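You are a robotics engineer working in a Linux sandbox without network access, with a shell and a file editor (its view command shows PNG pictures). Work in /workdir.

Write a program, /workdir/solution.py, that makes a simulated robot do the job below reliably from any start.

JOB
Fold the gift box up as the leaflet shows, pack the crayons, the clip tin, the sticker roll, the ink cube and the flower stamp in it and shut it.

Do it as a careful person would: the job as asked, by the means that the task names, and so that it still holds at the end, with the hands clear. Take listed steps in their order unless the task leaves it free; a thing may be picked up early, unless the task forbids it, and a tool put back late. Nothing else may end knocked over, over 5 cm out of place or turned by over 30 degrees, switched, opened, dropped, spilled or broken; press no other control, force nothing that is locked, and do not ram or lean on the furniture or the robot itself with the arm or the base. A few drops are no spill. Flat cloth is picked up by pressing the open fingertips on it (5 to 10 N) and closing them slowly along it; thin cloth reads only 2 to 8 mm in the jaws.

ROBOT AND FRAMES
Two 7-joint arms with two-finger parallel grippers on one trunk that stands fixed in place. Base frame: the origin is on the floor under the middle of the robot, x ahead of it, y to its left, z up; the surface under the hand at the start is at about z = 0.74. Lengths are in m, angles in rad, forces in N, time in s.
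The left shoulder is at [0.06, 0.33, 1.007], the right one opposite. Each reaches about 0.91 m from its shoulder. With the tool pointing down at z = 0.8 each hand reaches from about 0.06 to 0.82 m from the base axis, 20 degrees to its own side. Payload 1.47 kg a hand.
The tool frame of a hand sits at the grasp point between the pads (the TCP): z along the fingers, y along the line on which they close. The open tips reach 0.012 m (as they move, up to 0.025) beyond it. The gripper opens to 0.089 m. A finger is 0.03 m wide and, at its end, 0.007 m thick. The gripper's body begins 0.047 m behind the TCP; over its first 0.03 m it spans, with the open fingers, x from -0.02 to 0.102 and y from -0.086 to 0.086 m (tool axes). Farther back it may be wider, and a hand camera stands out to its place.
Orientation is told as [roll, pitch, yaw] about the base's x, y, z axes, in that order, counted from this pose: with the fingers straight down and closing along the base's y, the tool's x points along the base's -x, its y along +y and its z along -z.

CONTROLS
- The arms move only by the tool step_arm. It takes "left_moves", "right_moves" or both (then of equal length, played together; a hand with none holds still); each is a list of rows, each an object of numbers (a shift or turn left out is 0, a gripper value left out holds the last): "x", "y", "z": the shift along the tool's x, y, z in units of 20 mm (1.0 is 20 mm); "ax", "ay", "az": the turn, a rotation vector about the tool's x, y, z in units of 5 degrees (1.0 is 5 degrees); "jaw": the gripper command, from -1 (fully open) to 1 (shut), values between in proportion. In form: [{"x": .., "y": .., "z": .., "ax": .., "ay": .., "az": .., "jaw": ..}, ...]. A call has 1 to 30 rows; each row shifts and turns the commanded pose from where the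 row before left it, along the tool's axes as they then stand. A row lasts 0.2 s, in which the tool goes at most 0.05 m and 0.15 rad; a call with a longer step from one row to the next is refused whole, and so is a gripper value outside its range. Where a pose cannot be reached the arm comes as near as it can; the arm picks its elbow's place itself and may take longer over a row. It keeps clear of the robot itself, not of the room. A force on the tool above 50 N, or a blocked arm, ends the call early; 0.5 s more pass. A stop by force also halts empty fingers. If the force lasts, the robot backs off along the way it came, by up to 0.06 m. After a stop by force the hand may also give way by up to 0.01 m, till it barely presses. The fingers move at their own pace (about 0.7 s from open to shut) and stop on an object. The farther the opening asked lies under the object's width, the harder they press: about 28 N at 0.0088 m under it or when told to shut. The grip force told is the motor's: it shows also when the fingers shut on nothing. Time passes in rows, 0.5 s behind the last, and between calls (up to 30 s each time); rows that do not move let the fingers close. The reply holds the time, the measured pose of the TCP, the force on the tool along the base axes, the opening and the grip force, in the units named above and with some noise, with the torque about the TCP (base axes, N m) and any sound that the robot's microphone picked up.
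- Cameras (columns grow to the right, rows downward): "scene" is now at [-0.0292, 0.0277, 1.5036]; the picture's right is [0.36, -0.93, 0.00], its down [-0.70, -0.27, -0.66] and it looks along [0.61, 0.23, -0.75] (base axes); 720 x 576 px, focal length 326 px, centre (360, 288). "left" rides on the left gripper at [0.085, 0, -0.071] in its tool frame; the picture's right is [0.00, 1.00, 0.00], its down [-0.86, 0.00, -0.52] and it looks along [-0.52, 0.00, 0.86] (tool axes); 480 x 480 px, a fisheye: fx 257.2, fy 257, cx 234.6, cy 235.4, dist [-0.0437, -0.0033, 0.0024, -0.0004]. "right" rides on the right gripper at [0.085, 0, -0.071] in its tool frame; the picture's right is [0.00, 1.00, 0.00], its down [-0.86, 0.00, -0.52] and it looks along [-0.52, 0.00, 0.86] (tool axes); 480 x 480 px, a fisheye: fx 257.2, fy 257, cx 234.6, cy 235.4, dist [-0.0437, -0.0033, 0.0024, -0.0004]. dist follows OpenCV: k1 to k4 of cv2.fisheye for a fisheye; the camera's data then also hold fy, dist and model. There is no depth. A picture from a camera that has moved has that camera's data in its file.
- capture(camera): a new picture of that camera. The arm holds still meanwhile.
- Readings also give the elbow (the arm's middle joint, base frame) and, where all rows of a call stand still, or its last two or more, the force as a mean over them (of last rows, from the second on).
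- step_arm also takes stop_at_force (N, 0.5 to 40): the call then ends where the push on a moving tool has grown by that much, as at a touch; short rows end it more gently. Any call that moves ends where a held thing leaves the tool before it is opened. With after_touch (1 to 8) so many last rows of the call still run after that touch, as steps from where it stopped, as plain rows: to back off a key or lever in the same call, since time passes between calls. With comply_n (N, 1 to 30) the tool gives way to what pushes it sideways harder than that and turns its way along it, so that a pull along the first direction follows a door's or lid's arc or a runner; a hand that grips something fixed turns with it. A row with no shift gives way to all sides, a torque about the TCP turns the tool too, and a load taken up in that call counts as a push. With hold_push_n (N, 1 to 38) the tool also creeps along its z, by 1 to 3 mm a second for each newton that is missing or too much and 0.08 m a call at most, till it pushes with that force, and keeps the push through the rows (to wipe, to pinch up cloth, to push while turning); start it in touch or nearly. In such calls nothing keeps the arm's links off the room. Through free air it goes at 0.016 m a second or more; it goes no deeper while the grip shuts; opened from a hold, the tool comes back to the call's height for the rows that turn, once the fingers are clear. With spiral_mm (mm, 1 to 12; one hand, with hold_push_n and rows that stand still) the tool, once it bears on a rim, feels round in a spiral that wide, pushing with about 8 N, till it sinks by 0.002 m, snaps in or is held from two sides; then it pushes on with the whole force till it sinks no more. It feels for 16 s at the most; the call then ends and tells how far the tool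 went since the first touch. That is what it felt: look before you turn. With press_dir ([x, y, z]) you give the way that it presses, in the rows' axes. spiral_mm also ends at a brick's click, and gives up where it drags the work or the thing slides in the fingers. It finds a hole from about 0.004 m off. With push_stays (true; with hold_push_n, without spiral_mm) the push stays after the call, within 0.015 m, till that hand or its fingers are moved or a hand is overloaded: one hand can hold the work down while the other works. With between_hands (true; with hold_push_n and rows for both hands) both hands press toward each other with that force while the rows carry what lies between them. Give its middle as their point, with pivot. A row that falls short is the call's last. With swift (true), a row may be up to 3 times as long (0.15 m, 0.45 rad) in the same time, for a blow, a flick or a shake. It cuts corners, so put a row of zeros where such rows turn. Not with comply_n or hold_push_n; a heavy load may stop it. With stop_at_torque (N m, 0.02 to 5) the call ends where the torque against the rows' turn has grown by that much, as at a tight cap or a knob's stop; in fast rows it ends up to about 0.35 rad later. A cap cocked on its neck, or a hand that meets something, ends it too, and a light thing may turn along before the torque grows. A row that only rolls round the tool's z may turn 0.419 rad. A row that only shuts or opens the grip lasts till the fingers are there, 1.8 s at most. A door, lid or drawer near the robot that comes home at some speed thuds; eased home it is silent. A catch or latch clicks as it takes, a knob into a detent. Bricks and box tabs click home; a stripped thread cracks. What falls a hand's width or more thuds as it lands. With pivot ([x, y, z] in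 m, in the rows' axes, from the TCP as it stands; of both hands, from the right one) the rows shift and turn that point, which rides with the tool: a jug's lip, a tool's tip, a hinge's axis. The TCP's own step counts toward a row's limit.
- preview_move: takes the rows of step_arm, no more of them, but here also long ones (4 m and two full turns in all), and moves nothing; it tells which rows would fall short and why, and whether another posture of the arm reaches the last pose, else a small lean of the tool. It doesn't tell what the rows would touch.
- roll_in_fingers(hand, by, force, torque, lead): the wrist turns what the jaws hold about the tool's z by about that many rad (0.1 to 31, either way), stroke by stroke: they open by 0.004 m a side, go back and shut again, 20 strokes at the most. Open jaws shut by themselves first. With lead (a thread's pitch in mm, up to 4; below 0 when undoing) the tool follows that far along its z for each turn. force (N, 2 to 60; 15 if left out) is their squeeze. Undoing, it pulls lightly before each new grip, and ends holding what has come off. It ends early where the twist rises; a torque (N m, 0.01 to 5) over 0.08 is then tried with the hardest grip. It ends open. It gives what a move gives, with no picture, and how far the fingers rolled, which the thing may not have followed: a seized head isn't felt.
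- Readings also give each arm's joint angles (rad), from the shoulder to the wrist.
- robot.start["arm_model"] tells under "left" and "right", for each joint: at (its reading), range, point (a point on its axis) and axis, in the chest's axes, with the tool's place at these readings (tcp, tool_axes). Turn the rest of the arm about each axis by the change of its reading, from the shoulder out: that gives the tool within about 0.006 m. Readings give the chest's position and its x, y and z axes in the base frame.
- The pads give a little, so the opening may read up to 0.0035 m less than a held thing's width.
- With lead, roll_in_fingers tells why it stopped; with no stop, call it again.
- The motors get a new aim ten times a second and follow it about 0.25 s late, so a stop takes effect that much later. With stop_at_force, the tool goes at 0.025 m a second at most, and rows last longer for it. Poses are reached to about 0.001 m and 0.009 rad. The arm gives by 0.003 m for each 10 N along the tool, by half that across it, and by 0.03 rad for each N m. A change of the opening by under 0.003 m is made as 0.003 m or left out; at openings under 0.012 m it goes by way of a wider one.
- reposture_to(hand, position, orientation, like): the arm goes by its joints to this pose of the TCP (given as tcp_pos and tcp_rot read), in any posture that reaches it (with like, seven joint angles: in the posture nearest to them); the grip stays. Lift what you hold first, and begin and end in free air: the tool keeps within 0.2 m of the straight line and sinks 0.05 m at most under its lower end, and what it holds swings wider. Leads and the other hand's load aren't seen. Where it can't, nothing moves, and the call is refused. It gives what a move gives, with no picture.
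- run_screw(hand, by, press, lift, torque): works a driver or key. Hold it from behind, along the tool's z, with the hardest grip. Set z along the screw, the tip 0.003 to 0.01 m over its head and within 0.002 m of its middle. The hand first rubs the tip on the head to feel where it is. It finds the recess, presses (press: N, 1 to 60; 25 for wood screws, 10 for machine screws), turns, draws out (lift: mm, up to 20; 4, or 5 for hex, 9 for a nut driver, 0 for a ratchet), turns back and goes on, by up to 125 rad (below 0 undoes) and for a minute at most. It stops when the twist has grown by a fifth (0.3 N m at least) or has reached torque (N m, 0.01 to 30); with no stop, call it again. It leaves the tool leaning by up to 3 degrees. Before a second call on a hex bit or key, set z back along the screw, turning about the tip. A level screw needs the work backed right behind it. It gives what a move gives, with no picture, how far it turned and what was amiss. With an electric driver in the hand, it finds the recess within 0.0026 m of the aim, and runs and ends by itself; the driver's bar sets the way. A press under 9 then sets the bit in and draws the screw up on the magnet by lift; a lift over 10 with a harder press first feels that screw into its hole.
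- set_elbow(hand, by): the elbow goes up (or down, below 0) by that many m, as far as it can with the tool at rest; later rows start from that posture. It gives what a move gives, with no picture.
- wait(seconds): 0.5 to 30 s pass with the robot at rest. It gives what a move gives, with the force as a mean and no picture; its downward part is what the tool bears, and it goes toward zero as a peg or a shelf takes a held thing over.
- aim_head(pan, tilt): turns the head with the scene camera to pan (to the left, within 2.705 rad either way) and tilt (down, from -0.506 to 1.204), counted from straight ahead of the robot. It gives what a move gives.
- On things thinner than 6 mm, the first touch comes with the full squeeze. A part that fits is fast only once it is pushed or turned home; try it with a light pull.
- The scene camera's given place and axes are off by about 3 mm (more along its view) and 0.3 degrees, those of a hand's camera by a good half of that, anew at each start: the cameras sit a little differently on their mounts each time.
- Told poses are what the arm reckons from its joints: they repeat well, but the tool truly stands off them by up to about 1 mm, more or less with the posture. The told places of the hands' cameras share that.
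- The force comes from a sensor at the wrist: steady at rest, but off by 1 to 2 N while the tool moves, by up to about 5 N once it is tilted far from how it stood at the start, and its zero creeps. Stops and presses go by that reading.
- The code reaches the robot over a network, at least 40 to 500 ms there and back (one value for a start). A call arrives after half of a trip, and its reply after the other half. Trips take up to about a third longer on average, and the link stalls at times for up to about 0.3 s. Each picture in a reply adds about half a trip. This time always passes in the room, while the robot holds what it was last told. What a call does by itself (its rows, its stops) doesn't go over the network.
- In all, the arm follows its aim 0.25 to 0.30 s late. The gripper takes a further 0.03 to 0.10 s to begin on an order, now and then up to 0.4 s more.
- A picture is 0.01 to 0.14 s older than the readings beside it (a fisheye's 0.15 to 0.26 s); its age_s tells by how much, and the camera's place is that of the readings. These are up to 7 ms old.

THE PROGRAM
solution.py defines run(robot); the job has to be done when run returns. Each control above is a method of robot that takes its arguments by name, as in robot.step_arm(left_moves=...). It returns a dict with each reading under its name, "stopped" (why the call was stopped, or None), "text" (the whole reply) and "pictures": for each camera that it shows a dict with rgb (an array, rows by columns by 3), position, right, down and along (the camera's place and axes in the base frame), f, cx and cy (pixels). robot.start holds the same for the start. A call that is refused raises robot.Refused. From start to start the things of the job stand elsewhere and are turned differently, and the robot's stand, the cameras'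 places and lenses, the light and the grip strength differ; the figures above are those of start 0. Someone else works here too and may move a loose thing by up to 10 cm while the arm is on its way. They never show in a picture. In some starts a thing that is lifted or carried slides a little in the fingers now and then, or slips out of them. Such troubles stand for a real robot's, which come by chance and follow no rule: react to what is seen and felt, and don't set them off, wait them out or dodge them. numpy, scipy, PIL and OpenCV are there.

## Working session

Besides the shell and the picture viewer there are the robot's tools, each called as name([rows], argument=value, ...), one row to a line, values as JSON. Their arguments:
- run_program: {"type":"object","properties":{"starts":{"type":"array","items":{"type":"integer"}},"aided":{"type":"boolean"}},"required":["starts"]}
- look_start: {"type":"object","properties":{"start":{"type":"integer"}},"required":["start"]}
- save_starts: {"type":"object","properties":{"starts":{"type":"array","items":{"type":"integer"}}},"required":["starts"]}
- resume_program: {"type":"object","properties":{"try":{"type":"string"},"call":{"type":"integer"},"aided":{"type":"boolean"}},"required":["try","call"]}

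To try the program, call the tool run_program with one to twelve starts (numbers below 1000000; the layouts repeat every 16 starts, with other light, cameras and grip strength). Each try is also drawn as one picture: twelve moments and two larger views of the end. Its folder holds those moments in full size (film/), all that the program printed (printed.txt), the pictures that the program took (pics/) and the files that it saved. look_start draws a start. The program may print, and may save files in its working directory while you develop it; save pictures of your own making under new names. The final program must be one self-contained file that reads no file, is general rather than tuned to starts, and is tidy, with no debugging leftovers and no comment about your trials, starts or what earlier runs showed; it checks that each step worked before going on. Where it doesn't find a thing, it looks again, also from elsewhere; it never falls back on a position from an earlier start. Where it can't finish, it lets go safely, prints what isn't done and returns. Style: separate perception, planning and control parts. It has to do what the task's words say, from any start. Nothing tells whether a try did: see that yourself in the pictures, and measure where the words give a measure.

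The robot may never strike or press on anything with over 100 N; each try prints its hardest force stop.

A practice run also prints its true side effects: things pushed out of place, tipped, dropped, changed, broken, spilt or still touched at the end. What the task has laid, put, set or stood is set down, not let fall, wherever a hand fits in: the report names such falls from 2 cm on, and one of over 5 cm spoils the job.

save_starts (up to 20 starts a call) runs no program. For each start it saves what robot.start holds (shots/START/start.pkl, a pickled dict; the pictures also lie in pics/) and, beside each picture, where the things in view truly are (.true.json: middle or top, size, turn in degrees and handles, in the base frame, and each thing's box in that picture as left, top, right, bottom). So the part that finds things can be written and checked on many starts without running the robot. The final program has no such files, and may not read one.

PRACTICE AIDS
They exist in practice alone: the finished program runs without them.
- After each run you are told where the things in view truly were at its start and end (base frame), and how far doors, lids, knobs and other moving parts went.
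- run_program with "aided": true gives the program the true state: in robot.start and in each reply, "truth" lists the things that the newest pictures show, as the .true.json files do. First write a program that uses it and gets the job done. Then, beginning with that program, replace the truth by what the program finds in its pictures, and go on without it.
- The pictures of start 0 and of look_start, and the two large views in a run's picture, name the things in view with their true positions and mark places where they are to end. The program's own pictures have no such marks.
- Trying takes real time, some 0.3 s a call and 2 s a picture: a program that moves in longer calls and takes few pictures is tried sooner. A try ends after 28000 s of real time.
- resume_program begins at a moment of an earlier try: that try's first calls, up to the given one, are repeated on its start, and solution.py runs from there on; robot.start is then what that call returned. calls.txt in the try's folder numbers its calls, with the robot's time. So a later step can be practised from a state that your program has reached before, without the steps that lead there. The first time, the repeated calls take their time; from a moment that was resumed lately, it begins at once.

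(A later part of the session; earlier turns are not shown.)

```bash
cd /workdir; cat src/p2_plan.py src/p3_hands.py
```

```text
# ======================================================================================
# Planning
# ======================================================================================

SHOULDER = {"left": vec(60, 330, 267), "right": vec(60, -330, 267)}
WRIST_BACK, WRIST_ASIDE = 271.0, 76.0
ARM_FOLDED, ARM_STRETCHED = 134.0, 649.0
WRIST_TURN = 356.0


def blank_outline():
    """Points round the flat blank and along its middle."""
    points = Box((0, 0, 0)).points()
    outer = points[(np.abs(points[:, 1]) > 105) | (np.abs(points[:, 0] - 60) > 190)][::4]
    return np.vstack([outer, np.outer(range(-80, 221, 60), U)])


def flat(*points):
    return np.c_[points, np.zeros(len(points))]


# In the box's frame: what must lie on the table, and the room that the left hand takes beside the box.
FOOTING = flat((-75, 92), (-75, -92), (0, 160), (0, -160), (282, 0))
LEFT_ROOM = flat((-110, 320), (-50, 320), (10, 320), (60, 310), (95, 270), (130, 230), (155, 195), (0, 200), (80, 200))
BLANK = blank_outline()
WALLS_AND_LID = np.vstack([BLANK[BLANK[:, 0] > 120], flat(*itertools.product(range(-90, 91, 45), (-115, 0, 115)))])

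# For each stage of the job, the room that it takes and the poses that are hardest to reach.
Stage = namedtuple("Stage", "room left right")
SIDES_STAGE = Stage(
    np.vstack([BLANK, LEFT_ROOM, flat(*((u, -160) for u in range(-90, 91, 30)), (-120, -140), (120, -140))]),
    [Pose(vec(-114, 95, 8), ori(0, -10))], [Pose(vec(93, -91, 103), ori())])
FRONT_STAGE = Stage(
    np.vstack([WALLS_AND_LID, LEFT_ROOM, flat((-166, -90), (-166, 90), (-215, 0))]),
    [Pose(vec(-67, 58, 43), ori(180, -30))], [Pose(vec(-180, 6, 57), ori(90, 24, -28)), Pose(vec(-61, 0, 12), ori(90, 14, 8))])
LID_STAGE = Stage(
    np.vstack([WALLS_AND_LID, LEFT_ROOM, flat((195, -140), (175, 160), (235, 115), (295, 70))]),
    [Pose(vec(-72, 48, 20), ori(-90, -22, -12)), Pose(vec(250, 0, 220), ori(90, -8))],
    [Pose(vec(113, -116, 138), turn(Z, 60) @ ori(90, 20)), Pose(vec(46, -70, 140), turn(Z, -125) @ ori(-90, 20)),
     Pose(vec(-32, 50, 60), ori(-180, 0, -14))])


def wrist_offset(hand, pose, place):
    """From the shoulder to the wrist, and the tool's axis, for a box at `place` (or at each of many)."""
    wrist, ahead = np.moveaxis(placed([pose.backed(WRIST_BACK).tip, pose.backed(WRIST_BACK - 1).tip], place), -2, 0)
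    return wrist - SHOULDER[hand], ahead - wrist


def reach_margin(hand, pose, place):
    """By how much the arm's length allows this pose."""
    offset, axis = wrist_offset(hand, pose, place)
    along = (offset * axis).sum(-1)
    distance = np.hypot(np.sqrt((offset ** 2).sum(-1) - along ** 2) - WRIST_ASIDE, along)
    return np.minimum(ARM_STRETCHED - distance, distance - ARM_FOLDED)


def wrist_turn(pose, place):
    """How far the right arm's last joint is turned from its lower end in this pose."""
    offset, _ = wrist_offset("right", pose, place)
    return np.degrees(np.arctan2(offset[..., 1], offset[..., 0])) - attitude("right", pose.axes)[2] - place[..., 2]


def place_margin(table, stage, places):
    """The least spare room, to other things, the table's edge and the arms' reach, of a box at these places."""
    margins = [table.read(table.room, placed(stage.room, places)).min(-1),
               table.read(table.edge, placed(FOOTING, places)).min(-1) + 5]
    margins += [reach_margin(hand, pose, places) - 5 for hand in SIDE for pose in getattr(stage, hand)]
    margins += [3 * (WRIST_TURN - wrist_turn(pose, places)) for pose in stage.right]
    return np.min(margins, 0)


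def choose_place(table, stage, start):
    """The best place for the box in this stage of the job, not needlessly far from `start`."""
    places = np.array(list(itertools.product(range(340, 580, 6), range(-40, 380, 6), range(-15, 16, 3))), float)
    margin = place_margin(table, stage, places)
    way = np.linalg.norm((places - start) * [1, 1, 2], axis=1)
    return places[np.argmax(np.minimum(margin, 30) + 0.1 * margin - 0.25 * np.abs(places[:, 2]) - 0.08 * way)]


def slide_route(table, start, goal):
    """Places by way of which the blank slides from start to goal, keeping off other things."""
    detours = np.array(list(itertools.product(range(-60, 61, 15), range(-60, 61, 15), (-12, -6, 0, 6, 12))), float)
    vias = (start + goal) / 2 + detours
    share = np.linspace(0.2, 1, 5)[:, None, None]
    route = np.concatenate([start + (vias - start) * share, goal + (vias - goal) * share])
    room = table.read(table.room, placed(BLANK, route)).min(-1)
    footing = table.read(table.edge, placed(FOOTING[2:], route)).min(-1) - 20
    cost = np.clip(20 - np.minimum(room, footing), 0, None).sum(0) + 0.1 * np.linalg.norm(detours * [1, 1, 3], axis=1)
    return [vias[cost.argmin()], goal]


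def slide_grips(places):
    """Poses, in the box's frame, from which both hands reach its side flaps at all these places."""
    grips = {}
    for hand, side in SIDE.items():
        options = []
        for u, roll, pitch in itertools.product((0, -30, -50), (8, 16, 25, 33), (0, -10, -20)):
            axes = turn(Z, -places[0][2]) @ ori(10 + 10 * side, -roll * side, pitch)
            pose = Pose(vec(u, 114 * side, CARD + tip_drop(axes)), axes, 0)
            margin = reach_margin(hand, pose.shifted(Z * 35), np.array(places)).min()
            options.append((min(margin, 40) + 0.2 * u + 0.5 * pitch - 0.3 * abs(roll - 20 + 6 * side), pose))
        grips[hand] = max(options, key=lambda option: option[0])[1]
    return grips


# Where each thing goes in the box: u, v and the yaw of the tool that sets it down.
SPOTS = {
    "crayons": (25, -44, -90),
    "clip tin": (23, 23, -90),
    "sticker roll": (-30, 49, -180),
    "ink cube": (-30, -5, -180),
    "flower stamp": (-30, -54, -180),
}
GRIP_HEIGHT = 6.0
Transfer = namedtuple("Transfer", "pick put")


def hand_clearance(pose, points):
    """The distance of the nearest of these points from the hand's fingers, body and camera."""
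    x, y, z = ((points - pose.tip) @ pose.axes).T
    y, back = np.abs(y) - pose.opening / 2, -z
    finger = np.max([np.abs(x) - 15, -y, y - 7 - 0.3 * back, -back], 0)
    body = np.max([np.abs(x) - 20, y - 42, 59 - back], 0)
    camera = np.max([-x, x - 102, y + pose.opening / 2 - 40, 59 - back], 0)
    return np.min([finger, body, camera])


def vantages(point, box):
    """Two poses in reach from which the right hand's camera sees round this point of the box's frame."""
    poses = []
    for yaw in (-20, -100):
        options = [Pose(vec(min(point[0], 60) + u, point[1] + v, 160), ori(yaw, 10), 89.0)
                   for u, v in itertools.product((0, -50, 50), repeat=2)]
        poses.append(max(options, key=lambda p: min(reach_margin("right", p, box.place), 30)))
    return poses


def plan_transfer(name, at, floor, box, others):
    """How to take the thing at (u, v, yaw) and set it down at its spot, clear of the box and the others."""
    thing = THINGS[name]
    obstacles = np.vstack([Box((0, 0, 0), box.folds).points()] + [
        footprint(THINGS[n], p[2]) * scale + vec(*p[:2], 4 + THINGS[n].height)
        for n, p in others.items() for scale in (1, 0.6)])
    options = []
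    for lean, yaw, flip in itertools.product((0, 7, -7, 14, -14), np.arange(0, 360, thing.symmetry), (0, 180)):
        yaw = (yaw + (0 if thing.round else at[2]) + 315) % 360 - 315
        put_yaw = SPOTS[name][2] + flip
        pick, put = (Pose(vec(*point[:2], height + GRIP_HEIGHT + 8 * sind(abs(lean))), ori(a) @ turn(V, lean), opening)
                     for point, height, a, opening in ((at, floor, yaw, thing.width + 18),
                                                       (SPOTS[name], CARD, put_yaw, thing.width + 6)))
        reach = min(reach_margin("right", p.shifted(Z * up), box.place) for p, up in ((pick, 65), (put, 55)))
        if reach > 2 and all(5 < wrist_turn(p, box.place) < 300 for p in (pick, put)):
            cost = (max(0, 20 - reach) * 2 + abs(lean) + abs(yaw - put_yaw) / 30 + abs(yaw) / 30
                    + 3 * max(0, 8 - hand_clearance(pick, obstacles)) + 6 * max(0, 2 - hand_clearance(put, obstacles)))
            options.append((cost, Transfer(pick, put)))
    if not options:
        raise Failed(f"the {name} is out of reach")
    return min(options, key=lambda option: option[0])[1]


# ======================================================================================
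# Control: the hands
# ======================================================================================

OPEN = 89.0
ROWS_PER_CALL = 30
JOINT_GIVE = np.diag([0.5, 0.9, 1.9, 1.0, 2.2, 1.4, 1.0])
TOOL_GIVE = np.diag([0.18, 0.18, 0.25])


def finger_length(opening):
    """From the TCP to the fingertips, which swing forward as the jaws shut."""
    swing = np.linspace(48.7, 0, 50)
    gap = 2 * (9 + 35.465 * cosd(swing) - 42.039 * sind(swing))
    return np.interp(opening, gap, 35.465 * sind(swing) + 42.039 * cosd(swing)) - 30.039


def tcp(pose):
    return pose.backed(finger_length(pose.opening)).tip


def between(hand, a, b, share):
    x, y, yaw = attitude(hand, a.axes) * (1 - share) + attitude(hand, b.axes) * share
    return Pose(a.tip * (1 - share) + b.tip * share, turn(vec(x, y, 0), 1) @ ori(yaw),
                a.opening if a.opening == b.opening else a.opening * (1 - share) + b.opening * share)


def row(a, b):
    """The row of step_arm that leads from one pose to the next."""
    shift, swing = a.axes.T @ (tcp(b) - tcp(a)), Rotation.from_matrix(a.axes.T @ b.axes).as_rotvec()
    values = dict(zip(("x", "y", "z", "ax", "ay", "az"), np.r_[shift / 20, np.degrees(swing) / 5].round(6).tolist()))
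    return values if a.opening == b.opening else {**values, "jaw": float(np.clip(1 - 2 * b.opening / OPEN, -1, 1))}


class Hands:
    """Both arms. Poses and forces are given in the frame at `place`, which is the box's once it is known."""

    def __init__(self, robot):
        self.robot, self.reading, self.model = robot, robot.start, robot.start.get("arm_model")
        self.place, self.clicks, self.carrying = np.zeros(3), 0, False
        self.aims = {hand: self._measured(hand, self.opening(hand)) for hand in SIDE}

    def call(self, control, **arguments):
        reply = getattr(self.robot, control)(**arguments)
        self.clicks += sum(line.count("click") for line in re.findall(r"heard:.*", reply["text"]))
        if "left_tcp_pos" in reply:
            self.reading = reply
        return reply

    def picture(self, camera):
        return self.call("capture", camera=camera)["pictures"][camera]

    def _measured(self, hand, opening):
        axes = Rotation.from_euler("xyz", self.reading[hand + "_tcp_rot"]).as_matrix() @ TOOL_DOWN
        point = np.array(self.reading[hand + "_tcp_pos"]) * 1000 - TABLE_TOP
        return Pose(point + axes[:, 2] * finger_length(opening), axes, opening)

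    def _local(self, pose):
        return pose.shifted(-vec(*self.place[:2], 0)).swung(turn(Z, -self.place[2]), 0)

    def aim(self, hand):
        return self._local(self.aims[hand])

    def pose(self, hand):
        return self._local(self._measured(hand, self.aims[hand].opening))

    def force(self, hand):
        return turn(Z, -self.place[2]) @ self.reading[hand + "_ft_force"]

    def opening(self, hand):
        return self.reading[hand + "_opening"] * 1000

    def give(self, hand):
        """How far the fingertips yield to a force, as a matrix in mm per N."""
        model, rotation, shift, joints = self.model[hand], np.eye(3), np.zeros(3), []
        changes = np.subtract(self.reading[hand + "_joint angles"], model["at"])
        for point, axis, change in zip(model["point"], model["axis"], changes):
            point, axis = rotation @ point + shift, rotation @ axis
            joints.append((point, axis))
            swing = turn(axis, np.degrees(change))
            rotation, shift = swing @ rotation, swing @ (shift - point) + point
        tool = rotation @ np.transpose(model["tool_axes"])
        tip = rotation @ model["tcp"] + shift + tool[:, 2] * finger_length(0) / 1000
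        levers = np.transpose([np.cross(axis, tip - point) for point, axis in joints])
        frame = turn(Z, self.place[2])
        return frame.T @ (levers @ JOINT_GIVE @ levers.T + tool @ TOOL_GIVE @ tool.T) @ frame

    def _complete(self, hand, path, count, ease):
        """The path in the table frame, from the present aim on, with nothing left out."""
        poses = [self.aim(hand)]
        for pose in path + path[-1:] * (count - len(path)):
            poses.append(Pose(*(old if new is None else new for old, new in zip(poses[-1], pose))))
        if ease:
            back = poses[-2].tip - poses[-1].tip
            poses[-1:-1] = [poses[-1].shifted(back * min(share, gap / max(np.linalg.norm(back), 1e-6)))
                            for gap, share in ((25, 0.6), (11, 0.35), (4, 0.15), (1.5, 0.05))]
        return [self.aims[hand]] + [p.swung(turn(Z, self.place[2]), 0).shifted(vec(*self.place[:2], 0))
                                    for p in poses[1:]]

    def go(self, step=40, swing=8.0, still=0, ease=False, touch=None, **paths):
        """Move the named hands together, each through a pose or a list of poses.

        A row goes at most `step` mm and `swing` degrees; `still` rows of rest follow; `ease` slows
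        down toward the end. With `touch` the move ends at that force; the result tells if it did.
        """
        paths = {hand: path if isinstance(path, list) else [path] for hand, path in paths.items()}
        count = max(map(len, paths.values()))
        paths = {hand: self._complete(hand, path, count, ease) for hand, path in paths.items()}
        frames = []
        for legs in zip(*(zip(path, path[1:]) for path in paths.values())):
            rows = 1
            for hand, (a, b) in zip(paths, legs):
                change = np.abs(attitude(hand, b.axes) - attitude(hand, a.axes))
                angle = np.linalg.norm(change) + 0.3 * min(change[2], np.linalg.norm(change[:2]))
                rows = max(rows, int(np.ceil(max(np.linalg.norm(tcp(b) - tcp(a)) / step, angle / swing) - 1e-6)))
            frames += [{hand: between(hand, a, b, k / rows) for hand, (a, b) in zip(paths, legs)}
                       for k in range(1, rows + 1)]
        return self._play(frames + frames[-1:] * still, {"stop_at_force": touch} if touch else {})

    def _play(self, frames, options):
        while frames:
            batch = frames[:ROWS_PER_CALL]
            moves = {hand + "_moves": [row(a[hand], b[hand]) for a, b in zip([self.aims] + batch, batch)]
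                     for hand in batch[0]}
            reply = self.call("step_arm", **moves, **options)
            stop, wanted = reply["stopped"] or "", dict(self.aims)
            done = int(re.search(r"row (\d+)", stop).group(1)) if re.search(r"row \d", stop) else len(batch)
            self.aims.update(batch[done - 1])
            if stop or "out of reach" in reply["text"]:
                self.aims = {hand: self._measured(hand, self.aims[hand].opening) for hand in SIDE}
            if "out of reach" in reply["text"]:
                raise Failed("a pose is out of reach")
            if "as much as was asked" in stop:
                return True
            if stop and (self.carrying or "left the tool" not in stop):
                raise Failed(stop)
            frames = [{**wanted, **frame} for frame in frames[done - 1:]] if stop else frames[done:]
            if stop:
                self.aims = {hand: aim.opened(aim.opening + 1e-6) for hand, aim in self.aims.items()}
        return False

    def reposture(self, hand, joints=None):
        """In free air, go to the present aim by the joints; that also clears what error the rows have built up."""
        aim = self.aims[hand]
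        with contextlib.suppress(self.robot.Refused):
            self.call("reposture_to", hand=hand, position=((tcp(aim) + TABLE_TOP) / 1000).tolist(),
                      orientation=Rotation.from_matrix(aim.axes @ TOOL_DOWN).as_euler("xyz").tolist(),
                      like=list(joints or self.reading[hand + "_joint angles"]))

    def set_right_elbow(self):
        """Up and a little outward, where the shoulder's joints are far from their ends."""
        aim = self.aims["right"]
        x, y, _ = aim.backed(WRIST_BACK).tip - SHOULDER["right"]
        bearing = np.arctan2(y, x)
        roll = np.clip(bearing - np.pi - np.radians(attitude("right", aim.axes)[2]), -2.9, 2.9)
        self.reposture("right", [float(bearing) - 1.3, 0.5, 1.3, 2.1, -0.3, 0.9, float(roll)])

    def press(self, force, **poses):
        """Come down on these poses and press there."""
        self.go(**{hand: pose.shifted(Z) for hand, pose in poses.items()}, ease=True)
        self.go(**{hand: [pose, pose.shifted(-self.give(hand) @ Z * force)] for hand, pose in poses.items()},
                step=3, still=1)

    def bear(self, hand, force):
        """Add a downward push to what the hand holds."""
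        self.go(**{hand: self.aim(hand).shifted(-self.give(hand) @ Z * force)}, step=3)

    def lift(self, *hands, by=Z * 70):
        """Take the push off first, so that nothing is dragged, and then rise."""
        self.go(**{hand: [Pose(self.pose(hand).tip + shift) for shift in (0, Z * 12, by)] for hand in hands}, step=25)

    def seek(self, hand, direction, force, zero):
        """Creep along `direction` until the hand pushes with this force; `zero` is the reading when free."""
        for _ in range(8):
            push = (zero - self.force(hand)) @ direction
            if 0.7 * force - 0.3 < push < 1.1 * force + 1.5:
                return
            shift = self.give(hand) @ direction * (force - push) if push > 0.6 else direction * 1.2
            self.go(**{hand: self.aim(hand).shifted(shift)}, still=2)
        raise Failed(f"the {hand} hand feels nothing to push on")

    def expect_grip(self, hand, least, most, what):
        if not least <= self.opening(hand) <= most:
            raise Failed(f"the {hand} hand has not got hold of {what}")

    def let_go(self, hand):
        """Loosen the grip and draw the fingers back."""
        pose = self.pose(hand)
        loose = pose.opened(max(pose.opening, min(self.opening(hand) + 12, OPEN)))
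        self.go(**{hand: [pose, loose, loose, loose.backed(np.clip(230 - pose.tip[2], 0, 60))]}, step=15)
```

```bash
cd /workdir; cat src/p4_steps.py
```

```text
# ======================================================================================
# Control: the steps of the job
# ======================================================================================

HOME = {"left": Pose(vec(390, 400, 380), ori(15), OPEN), "right": Pose(vec(390, -280, 380), ori(), OPEN)}
LEFT_ELBOW_OUT = [1.0, -0.7, -0.8, 2.0, -0.5, 1.7, -2.6]
HEAD_AIMS = ((0.2, 0.95), (0.35, 0.85), (0.05, 1.05))
PARKED = Pose(vec(-20, 230, 150), ori(0, -10))
FROM_SIDE = Pose(vec(0, -150, 200), ori(0, 20), OPEN)
FROM_TOP = Pose(vec(45, -52, 195), ori(-90, 20), OPEN)
FROM_BEHIND = Pose(vec(40, -90, 220), ori(-170, 15), OPEN)
FROM_FRONT = Pose(vec(-50, -120, 180), ori(-30, 15), OPEN)
LID_HINGE = BACK_HINGE + Z * WALL


class Work:
    """The hands, and what has been seen of the table, the box and the things."""

    def __init__(self, robot):
        self.hands, self.mount = Hands(robot), np.zeros(6)
        self.scene = self.table = self.box = self.goal = None
        self.things = {}

    def believe(self, box):
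        self.box, self.hands.place = box, box.place

    def view(self, pose=None):
        """A picture from the right hand, which first goes to the pose if there is one."""
        if pose is not None:
            self.hands.go(right=pose, still=1)
        return View(self.hands.picture("right"), self.mount)

    def look(self, poses, folds=(), calibrate=False):
        """See where the box stands and measure the folds, which are given with their expected angles."""
        views = [self.view(pose) for pose in poses]
        for another in (FROM_FRONT, FROM_SIDE.shifted(Z * 50), None):
            box = measure_box(views, self.box.with_folds(dict(folds)), list(folds), self.mount if calibrate else None)
            if box:
                self.hands.set_right_elbow()
                return self.believe(box)
            if another:
                views.append(self.view(another))
        raise Failed("the box is not to be seen")

    def park_left(self, pose=PARKED):
        self.hands.go(left=pose)
        self.hands.reposture("left")

    def move_box(self, stage):
        """By the wall that the left hand holds, draw the box to the best place for this stage."""
        place = choose_place(self.table, stage, self.box.place)
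        u, v, yaw = relative(place, self.box.place)
        self.hands.go(left=self.hands.aim("left").swung(turn(Z, yaw), 0).shifted(vec(u, v, 0)), step=12, swing=3)
        self.believe(Box(place, self.box.folds))

    def withdraw(self):
        """Let go, and take the hands up and to their own sides, as far as that can be done."""
        hands = self.hands
        for hand in SIDE:
            with contextlib.suppress(Failed):
                hands.let_go(hand)
        for hand, rest in (("right", FROM_SIDE), ("left", PARKED)) if self.box else ():
            u, v, z = hands.pose(hand).tip
            with contextlib.suppress(Failed):
                hands.go(**{hand: [Pose(vec(u, v, max(z, 90))), Pose(rest.tip), rest]})
            hands.reposture(hand)

    def unfolded(self, least, *names):
        return [name for name in names if self.box.angle(name) < least]


# ---- Laying the blank where both hands can work on it ----

def survey(work):
    """With the arms out of the way, map the table and find the blank."""
    hands = work.hands
    hands.place = np.zeros(3)
    hands.go(**HOME)
    hands.reposture("left", LEFT_ELBOW_OUT)
    hands.set_right_elbow()
    for pan, tilt in HEAD_AIMS:
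        hands.call("aim_head", pan=pan, tilt=tilt)
        work.scene = View(hands.picture("scene"))
        work.table = TableMap(work.scene)
        box = find_blank(work.scene, work.table)
        if box:
            work.goal = choose_place(work.table, SIDES_STAGE, box.place)
            found = {name: find_thing(work.scene, name, vec(450, -100), 330, work.table) for name in THINGS}
            work.things = {name: place for name, (place, score) in found.items() if score > 0.35}
            return work.believe(box)
    raise Failed("the flat box is not to be seen")


def slide(hands, grips, route):
    """Press on both side flaps and slide the blank, a little too far as it lags behind the fingers."""
    hands.press(11, **grips)
    start, paths, last = {hand: hands.aim(hand) for hand in SIDE}, {hand: [] for hand in SIDE}, np.zeros(3)
    for place in route:
        move = relative(place, hands.place) * [1.2, 1.2, 1.35]
        count = int(np.linalg.norm((move - last) / [12, 12, 3.5])) + 1
        for u, v, yaw in np.linspace(last, move, count + 1)[1:]:
            for hand, grip in grips.items():
                paths[hand].append(start[hand].shifted(turn(Z, yaw) @ grip.tip - grip.tip + vec(u, v, 0)))
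        last = move
    hands.go(**paths, still=1)
    hands.lift(*SIDE)


def lay_out(work):
    hands = work.hands
    survey(work)
    for _ in range(5):
        route = slide_route(work.table, work.box.place, work.goal)
        grips = slide_grips([work.box.place] + route)
        hands.go(**{hand: grip.shifted(Z * 70) for hand, grip in grips.items()}, still=1)
        seen = fit_box([work.view()], work.box, mount=work.mount.copy())
        if seen.support["all"] < 0.6 or np.linalg.norm(seen.place - work.box.place) > 15:
            survey(work)
            continue
        if not near(work.box.place, work.goal, 20, 6):
            slide(hands, grips, route)
            work.believe(Box(work.goal))
        work.park_left()
        work.look([FROM_BEHIND, FROM_TOP, FROM_SIDE], calibrate=True)
        if near(work.box.place, work.goal, 30, 10):
            return
    raise Failed("the flat box does not slide to where it can be folded")


# ---- Side walls and ears ----

RIGHT_HINGE = -V * HALF_WIDTH + Z * SKIN
BESIDE_BLANK = pad_at(vec(0, 141, 2), ori(0, -4), OPEN, -V)


def pin(hands, hand, v, lean, **other):
    """Hold the card down with shut fingers, while the other hand goes to its pose."""
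    axes = ori(0, -lean * SIDE[hand])
    pose = Pose(vec(0, v * SIDE[hand], CARD + tip_drop(axes)), axes, 0)
    hands.go(**{hand: pose.shifted(Z * 65)}, **other)
    hands.press(20, **{hand: pose})


def crease_right(hands):
    """With the right flap held down, push on the blank's far edge and raise all the rest by it."""
    def edge(angle):
        return polar(RIGHT_HINGE, V, angle, 2 * HALF_WIDTH + WALL, -1.0)

    def carried(angle, push):
        return Pose(start + edge(angle) - edge(0) - give @ polar(0, V, angle, push))

    hands.go(left=BESIDE_BLANK, ease=True, still=2)
    zero, give = hands.force("left"), hands.give("left")
    hands.seek("left", -Z, 1.5, zero)
    touching = hands.aim("left").shifted(V * (HALF_WIDTH + WALL - 141))
    hands.go(left=[touching, touching.shifted(-give @ V * 3)], step=3, still=2)
    hands.seek("left", -V, 6, zero)
    start = hands.pose("left").tip
    hands.go(left=[carried(a, 6) for a in (1, 2.5, 4.5, 7.5, 11, *np.linspace(15, 48, 8))]
             + [carried(a, 5) for a in (42, 36, 30, 24, 19)] + [carried(16, 0), carried(16, -20)], step=20)


def crease_left(hands, goal):
    """Scoop up the raised left flap, pinch it and fold it up while drawing the blank to the goal."""
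    def scoop(angle, along, opening=OPEN):
        return pad_at(polar(RIGHT_HINGE, V, angle, along, -SKIN), ori(0, -40), opening, -V)

    def pinched(angle):
        return Pose(polar(RIGHT_HINGE, V, angle, 202), ori(0, angle - 90), 0)

    hands.go(left=[scoop(15, 255), scoop(9, 250), scoop(1.35, 245)], ease=True)
    hands.go(left=[scoop(*p) for p in ((1.45, 227), (2, 218), (5, 214), (10, 211), (16, 207))]
             + [scoop(a, 202) for a in (22, 29, 36, 43, 50)] + [scoop(50, 202, 45), scoop(50, 202, 15), pinched(50)],
             step=20, still=2)
    hands.expect_grip("left", 1.2, 6, "the left flap")
    hands.go(left=[pinched(a) for a in (55, 60, 65, 70, 65, 60, 55, 50)])
    hands.lift("right", by=vec(0, -25, 70))
    move = relative(goal, hands.place) + V * 11
    path = []
    for share in np.linspace(0, 1, 13)[1:]:
        angle, hinge = 50 + 45 * share, polar(RIGHT_HINGE, V, 50.3 - 50 * share, 2 * HALF_WIDTH)
        pose = Pose(polar(hinge, V, angle, 18.8), ori(0, angle - 90))
        path.append(pose.swung(turn(Z, move[2] * share), 0).shifted(move * [share, share, 0]))
    hands.go(left=path)
    hands.place = goal
    tip = hands.aim("left").tip
    hands.go(left=[Pose(tip + V * 5, ori(0, -10)), Pose(tip + vec(0, 8, 5), ori(0, -20), 45), Pose(vec(0, 125, 75))],
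             step=15)


def crease_sides(work):
    """Bend both side flaps off the table, so that a finger gets under them."""
    if work.unfolded(14, "right side"):
        pin(work.hands, "right", 116, 25, left=BESIDE_BLANK.shifted(Z * 48))
        crease_right(work.hands)
    else:
        pin(work.hands, "right", 116, 25, left=BESIDE_BLANK.shifted(vec(0, 15, 70)))
    crease_left(work.hands, work.goal)
    work.box.place = work.goal
    work.park_left()
    work.look([FROM_TOP, FROM_SIDE], {"left side": 46, "right side": 25})
    if work.unfolded(14, "left side", "right side"):
        raise Failed("the side flaps stay flat")


def fold_side(hands, hand, rest):
    """Push a side wall over as far as it goes, so that it springs back to upright."""
    out = V * SIDE[hand]
    hinge = out * HALF_WIDTH + Z * SKIN

    def finger(angle):
        if angle < 60:
            edge = polar(hinge, out, angle, WALL, -SKIN)
            return edge + out * 4 - Z * min(edge[2] - 3, 11)
        return polar(hinge, out, angle, np.interp(angle, (100, 130), (33, 38)), -SKIN) + out * 4 - Z * 2.3

    pin(hands, OTHER[hand], 40, 15, **{hand: Pose(out * 160 + Z * 80, ori(0, -30 * SIDE[hand]), 0)})
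    hands.go(**{hand: [Pose(out * 150 + Z * 45), Pose(finger(rest - 10) + out * 8)]}, ease=True)
    give = hands.give(hand)
    pushes = [(a, 2) for a in np.arange(rest, 136, 7)] + [(140, 6), (143, 10), (146, 14), (149, 18), (152, 20), (153, 21)]
    hands.go(**{hand: [Pose(finger(a) + give @ (polar(0, out, a, 0, push) - out * 3 * (a < 60))) for a, push in pushes]},
             still=6)
    hands.go(**{hand: [Pose(finger(140)), Pose(finger(95) + Z * 15), Pose(out * 125 + Z * 70)]})
    hands.lift(OTHER[hand], by=Z * 80)


def ears(*hands):
    return [f"{hand} {end} ear" for hand in hands for end in ("front", "back")]


def fold_sides(work):
    for hand in ("right", "left"):
        if work.unfolded(76, hand + " side"):
            fold_side(work.hands, hand, np.clip(work.box.angle(hand + " side"), 20, 45))
    work.park_left()
    work.look([FROM_TOP, FROM_SIDE], {"left side": 82, "right side": 82, **dict.fromkeys(ears(*SIDE), -31)})
    if work.unfolded(76, "left side", "right side"):
        raise Failed("a side wall does not stay up")


def crimp_ear(hands, hand, end, gap):
    """Sweep an ear round with one finger and squeeze it against its wall, so that it stays square."""
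    out, ahead = V * SIDE[hand], U * end
    hinge = out * HALF_WIDTH + ahead * EAR_HINGE

    def sweep(angle, opening=None, height=7):
        along, back = ahead * cosd(angle) - out * sind(angle), out * cosd(angle) + ahead * sind(angle)
        point = (hinge + along * np.interp(angle, (25, 80, 110, 160), (46, 33, 33, 38))
                 + back * (SKIN + 15.3 * abs(back[0])) + out * 8 * np.clip(3 * back @ out, 0, 1)
                 + Z * (height + np.interp(angle, (20, 70), (1.5, 3))))
        axes = ori(0, -SIDE[hand] * np.interp(angle, (20, 70), (10, 0)))
        return pad_at(point, axes, opening or np.interp(angle, (30, 80), (0, 44)), out)

    def squeeze(opening):
        return pad_at(hinge - ahead * 22 + out * SKIN + Z * 11, ori(), opening, -out)

    hands.go(**{hand: [sweep(-65, height=65), sweep(-65)]}, ease=True)
    hands.go(**{hand: [sweep(a) for a in (*range(-55, 16, 10), *range(25, 116, 15))]
                + [sweep(128, 36), squeeze(27), squeeze(gap)]}, step=25, still=2)
    hands.go(**{hand: [squeeze(27), sweep(125), sweep(105), sweep(85), sweep(75, 44), sweep(75, 44, 70)]}, step=25)


def crimp_ears(work, hand):
    for name, end, gap in zip(ears(hand), (-1, 1), (17, 13)):
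        if work.unfolded(77, name):
            crimp_ear(work.hands, hand, end, gap if work.box.angle(name) < 40 else gap - 3)


def fold_left_ears(work):
    hands = work.hands
    pin(hands, "right", 40, 15, left=Pose(vec(-60, 150, 90), ori(0, -10), 0))
    crimp_ears(work, "left")
    hands.lift("right", by=Z * 80)
    work.park_left([hands.aim("left").shifted(Z * 30), PARKED])
    work.look([FROM_TOP, FROM_SIDE], {"left side": 82, **dict.fromkeys(ears("left"), 86)})
    if work.unfolded(77, *ears("left")):
        raise Failed("a left ear does not stay in")


def hold_left_wall(work):
    hands, grip = work.hands, Pose(vec(10, HALF_WIDTH, 16), ori(180), 36)
    if hands.aim("left").tip[2] > 50:
        hands.go(left=[grip.shifted(vec(0, 50, 100)), grip.shifted(Z * 55)])
        hands.go(left=grip, ease=True)
        hands.go(left=[grip.opened(18), grip.opened(0)], still=2)
        work.box.folds["left side"] = 90
    hands.expect_grip("left", 1.2, 6, "the left wall")


def fold_right_ears(work):
    hold_left_wall(work)
    work.look([FROM_SIDE])
    crimp_ears(work, "right")
    work.hands.go(right=work.hands.aim("right").shifted(Z * 30))
    work.look([FROM_FRONT, FROM_SIDE], {"right side": 82, **dict.fromkeys(ears("right"), 85)})
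    if work.unfolded(77, *ears("right")):
        raise Failed("a right ear does not stay in")


# ---- Front wall ----

RIM_HINGE = FRONT_HINGE + Z * 43.2


def raise_front(hands):
    """Tip the box back to get a finger under the front panel, and push that upright."""
    def behind(edge, lean, overlap):
        axes = ori(90, 24, -lean)
        return Pose(edge + axes[:, 2] * overlap - axes[:, 1] * np.sign(axes[0, 1]) * 7.5, axes, 0)

    def edge(angle):
        return polar(FRONT_HINGE, -U, angle, 91.4, -SKIN)

    def tipped(pose, angle):
        return pose.swung(turn(V, angle), U * HALF_DEPTH)

    held, under = hands.aim("left"), behind(turn(V, 12) @ (edge(0) - U * HALF_DEPTH) + vec(HALF_DEPTH, 0, -5), 28, 16)
    hands.go(right=Pose(vec(-60, -110, 130), ori(90), 0))
    hands.go(left=tipped(held, 12), right=under.shifted(vec(-22, 0, 45)))
    hands.go(right=[under.shifted(-U * 22), under], step=20, ease=True)
    hands.go(left=[tipped(held, a) for a in (9, 6, 3, 0)] + [held.shifted(-Z * 1.5)],
             right=[behind(edge(a) + U * min(6, a / 10), np.interp(a, (45, 84), (28, 0)), np.interp(a, (45, 90), (16, 9)))
                    for a in (29, 30, 32, 35, 42, 49, 56, 63, 70, 77, 84, 90)], step=20, still=1)


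def roll_over(hands):
    """Push the top of the front panel over the ears, then draw it down against the wall with the far finger."""
    def over(angle, opening=0):
        point = polar(RIM_HINGE, -U, 90 + angle, 41, -SKIN) + U * np.interp(angle, (0, 15, 70), (6, 10, 3))
        return Pose(point - U * (opening / 2 + 7.5) + Z * 6.1 * min(1, angle / 40), ori(90, 24), opening)

    def astride(angle, along):
        hinge = polar(RIM_HINGE, -U, 90 + min(angle - 12, 98), 6.5)
        point, roll = polar(hinge, -U, 90 + angle, along, -SKIN), np.interp(angle, (90, 135), (24, 14))
        return pad_at(point + U + Z * 15 * sind(roll), ori(90, roll), point[0] + np.interp(angle, (105, 125), (79, 73)), -U)

    hands.go(right=[over(a) for a in (7, 14, 21, 28, 28, 38, 48, 58, 68)] + [over(72, 22), over(76, 43), over(84, 43)],
             step=15, still=1)
    hands.go(right=[astride(*p) for p in ((95, 33), (105, 34), (115, 35), (125, 37), (135, 39), (145, 41), (152, 43))],
             step=15, still=1)
    hands.go(right=round_front_wall(6, 8, 31), step=5, swing=2.3)
    hands.go(right=[round_front_wall(*p) for p in ((5, 8, 26), (5, 8, 22), (6, 6, 19), (7, 4, 16), (8, 2, 13))])


def round_front_wall(height, pitch, opening):
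    """The fingers on both sides of the doubled wall, the far one pressing at this height."""
    point = vec(opening - 72 - (43 - height) * sind(max(pitch, 0)), 0, height + 3.6)
    return pad_at(point, ori(90, 14, pitch), opening, -U)


def squeeze_front(hands):
    """Squeeze the doubled wall, rocking the hand, until it is so thin that its tabs stand over their slots."""
    for height, pitch in ((10, 1), (13, 3), (13, -1), (10, 3), (15, 1)):
        hands.go(right=round_front_wall(height, pitch, 10).opened(0), still=2)
        if hands.opening("right") < 9.9:
            break
    hands.expect_grip("right", 7, 14, "the doubled front wall")
    hands.bear("right", 8)


def latch_front(hands):
    """Press on the wall's top and ease the squeeze, until both tabs click into their slots."""
    def latched():
        return hands.clicks - clicks >= 2

    clicks, loose, squeezed = hands.clicks, hands.aim("left").opened(30), round_front_wall(10, 0, 10)
    top = Pose(vec(-67, 58, 46.5 + tip_drop(ori(180, -30))), ori(180, -30), 0)
    squeeze_front(hands)
    hands.go(left=[loose, loose.shifted(Z * 60), top.shifted(vec(0, 15, 30))])
    for opening in (14, 18, 14, 24):
        hands.press(12, left=top)
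        hands.go(right=squeezed.opened(opening), still=3)
        if latched():
            break
        hands.go(left=top.shifted(Z * 8), step=5)
        squeeze_front(hands)
    hands.bear("left", 8)
    hands.go(right=[squeezed.opened(30)] * 3 + [squeezed.opened(30).backed(65)])
    hands.lift("left", by=vec(0, 40, 60))
    if not latched():
        raise Failed("the tabs do not click into their slots")


def fold_front(work):
    hands = work.hands
    hold_left_wall(work)
    work.move_box(FRONT_STAGE)
    raise_front(hands)
    roll_over(hands)
    latch_front(hands)
    hands.go(left=PARKED._replace(axes=ori(200, -15)), right=FROM_SIDE)
    hands.reposture("left")
    work.box.folds.update({**dict.fromkeys(["left side", "right side", *ears(*SIDE)], 89), "rim": 85, "inner": 95})
    work.look([FROM_SIDE, FROM_TOP], {"front": 89})
    if work.unfolded(84, "front"):
        raise Failed("the front wall does not stay up")


# ---- Back wall, wings and tuck ----

def hold_front_wall(hands):
    grip = Pose(vec(-68.35, 48, 19), ori(-90, -22), 40)
    hands.go(left=grip.backed(75), right=FROM_SIDE._replace(axes=ori(-90, 30)).shifted(U * 80))
    hands.go(left=grip, ease=True)
    hands.go(left=[grip.opened(22), grip.opened(0)], still=2)
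    hands.expect_grip("left", 7, 13, "the front wall")


def raise_lid(hands):
    """Tip the box forward to get a finger under the right wing, and push the lid upright."""
    def under(corner, overlap):
        axes = ori(-90, 40)
        point = corner + axes[:, 2] * overlap / sind(40) - axes[:, 0] * np.sign(axes[1, 0]) * 15
        return pad_at(point, axes, OPEN, -U)

    def corner(angle):
        return polar(BACK_HINGE, U, angle, 125, -SKIN) - V * 122

    def tipped(pose, angle):
        return pose.swung(turn(V, -angle), -U * 73)

    grip, raised = hands.aim("left"), turn(V, -12) @ (corner(0) + U * 73) - vec(73, 0, 14)
    hands.go(left=tipped(grip, 12), right=under(raised, -15))
    hands.go(right=under(raised, 9), step=15, still=1)
    hands.go(left=[tipped(grip, a) for a in (9, 6, 3, 0)] + [grip.shifted(-Z * 1.5)],
             right=[under(corner(a), np.interp(a, (24, 60), (10, 15)))
                    for a in (24, 25, 27, 31, 37, 44, 51, 58, 65, 72, 79, 85, 90)], step=20, still=1)


def wing_pose(hand, angle, opening=0, forward=0.0, outward=31):
    """Fingers on a wing of the upright lid, with the wing folded by `angle`."""
    side, swing = SIDE[hand], turn(Z, angle * SIDE[hand])
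    point = LID_HINGE + V * side * LID_HALF_WIDTH + Z * 96 + swing @ (V * side * outward - U * forward)
    return Pose(point, swing @ ori(90 * side, -20 * side), opening)


def tuck_pose(hand, opening=0, back=90.0, lean=0.0):
    """Fingers on the tuck, with back wall and lid in line at the angle `back`."""
    hinge = polar(BACK_HINGE, U, back, WALL + LID_LENGTH) + V * 50 * SIDE[hand]
    return Pose(polar(hinge, U, 90 + lean, 12), turn(V, -lean) @ ori(-90 * SIDE[hand], -22 * SIDE[hand]), opening)


def take_tuck(hands, hand, via):
    hands.go(**{hand: via + [tuck_pose(hand, 50).backed(50)]})
    hands.go(**{hand: [tuck_pose(hand, opening) for opening in (50, 14, 0)]}, step=20, still=2)
    hands.expect_grip(hand, 1.2, 6, "the tuck")
    hands.bear(hand, 5)


def fold_wing(hands, hand):
    """Twist the pinched wing forward, then squeeze it against the lid so that it stays square."""
    side = SIDE[hand]

    def astride(angle, opening=None):
        swing, half = turn(Z, (angle / 2 - 90) * side), 90 - angle / 2
        point = LID_HINGE + V * side * LID_HALF_WIDTH + Z * 94 + swing @ V * side * (14 - 25 * cosd(half))
        return Pose(point, swing @ ori(90, -20 * side), 50 * sind(half) + CARD * cosd(half) if opening is None else opening)

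    hands.expect_grip(hand, 1.2, 6, f"the {hand} wing")
    hands.go(**{hand: [wing_pose(hand, a) for a in (*np.linspace(0, 125, 9)[1:], 125, *np.linspace(125, 70, 6))]}, still=1)
    loose, round_it = wing_pose(hand, 70, 26), astride(60, 76)
    hands.go(**{hand: [loose, loose.backed(42), loose.backed(42).shifted(V * side * 45),
                       round_it.shifted(vec(20, 62 * side, 40)), round_it.shifted(vec(40, 28 * side, 0))]})
    hands.go(**{hand: round_it}, step=20, still=1)
    hands.go(**{hand: [astride(a) for a in (65, 80, 95, 110, 125, 140, 152)] + [astride(170, 0)]}, step=15, still=3)
    hands.expect_grip(hand, 4.2, 10, f"the folded {hand} wing")
    hands.go(**{hand: [astride(140), astride(110), astride(85), astride(80, 60),
                       astride(80, 60).shifted(vec(0, 25 * side, 36))]}, step=20, still=1)


def fold_lid(work):
    """Raise the back wall and fold wings and tuck, while one hand or the other holds the lid upright."""
    hands = work.hands
    hold_front_wall(hands)
    work.move_box(LID_STAGE)
    raise_lid(hands)
    hands.go(right=[wing_pose("right", 0, OPEN, 43), wing_pose("right", 0, 40, 18.6, 0), wing_pose("right", 0, 14, 5, 0),
                    wing_pose("right", 0, outward=0)], step=20, still=2)
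    hands.expect_grip("right", 1.2, 6, "the lid")
    hands.bear("right", 5)
    loose = hands.pose("left").opened(36)
    take_tuck(hands, "left", [loose, loose.backed(75), Pose(vec(-40, 130, 210), ori(270, -22), 50)])
    hands.go(right=[wing_pose("right", 0, opening, outward=outward) for opening, outward in ((0, 0), (20, 0), (20, 31), (0, 31))],
             step=20, still=2)
    fold_wing(hands, "right")
    take_tuck(hands, "right", [Pose(vec(60, -115, 225), ori(90, 22), 50)])
    hands.go(left=[tuck_pose("left"), tuck_pose("left", 30), tuck_pose("left", 30).backed(50),
                   Pose(vec(50, 135, 250), ori(180, -20), 40), wing_pose("left", 0, 40).backed(60)])
    hands.go(left=[wing_pose("left", 0, opening) for opening in (40, 14, 0)], step=20, still=2)
    fold_wing(hands, "left")
    hands.go(left=Pose(vec(-20, 240, 250), ori(160, -15), 26))
    hands.go(right=[tuck_pose("right", 0, 90 - 50 * share, 55 * share) for share in np.linspace(0.1, 1, 10)], still=1)
    hands.go(right=[tuck_pose("right", 0, 40 + 5 * share, 55 - 40 * share) for share in np.linspace(0.25, 1, 4)]
             + [tuck_pose("right", 30, 45, 15), tuck_pose("right", 30, 45, 15).backed(60)], still=1)
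    work.look([FROM_SIDE, FROM_FRONT], {"back": 41, "tuck": 54, "left wing": 92, "right wing": 92})
    if work.unfolded(25, "back", "tuck") or work.unfolded(80, "left wing", "right wing"):
        raise Failed("the lid's folds do not stay")
```

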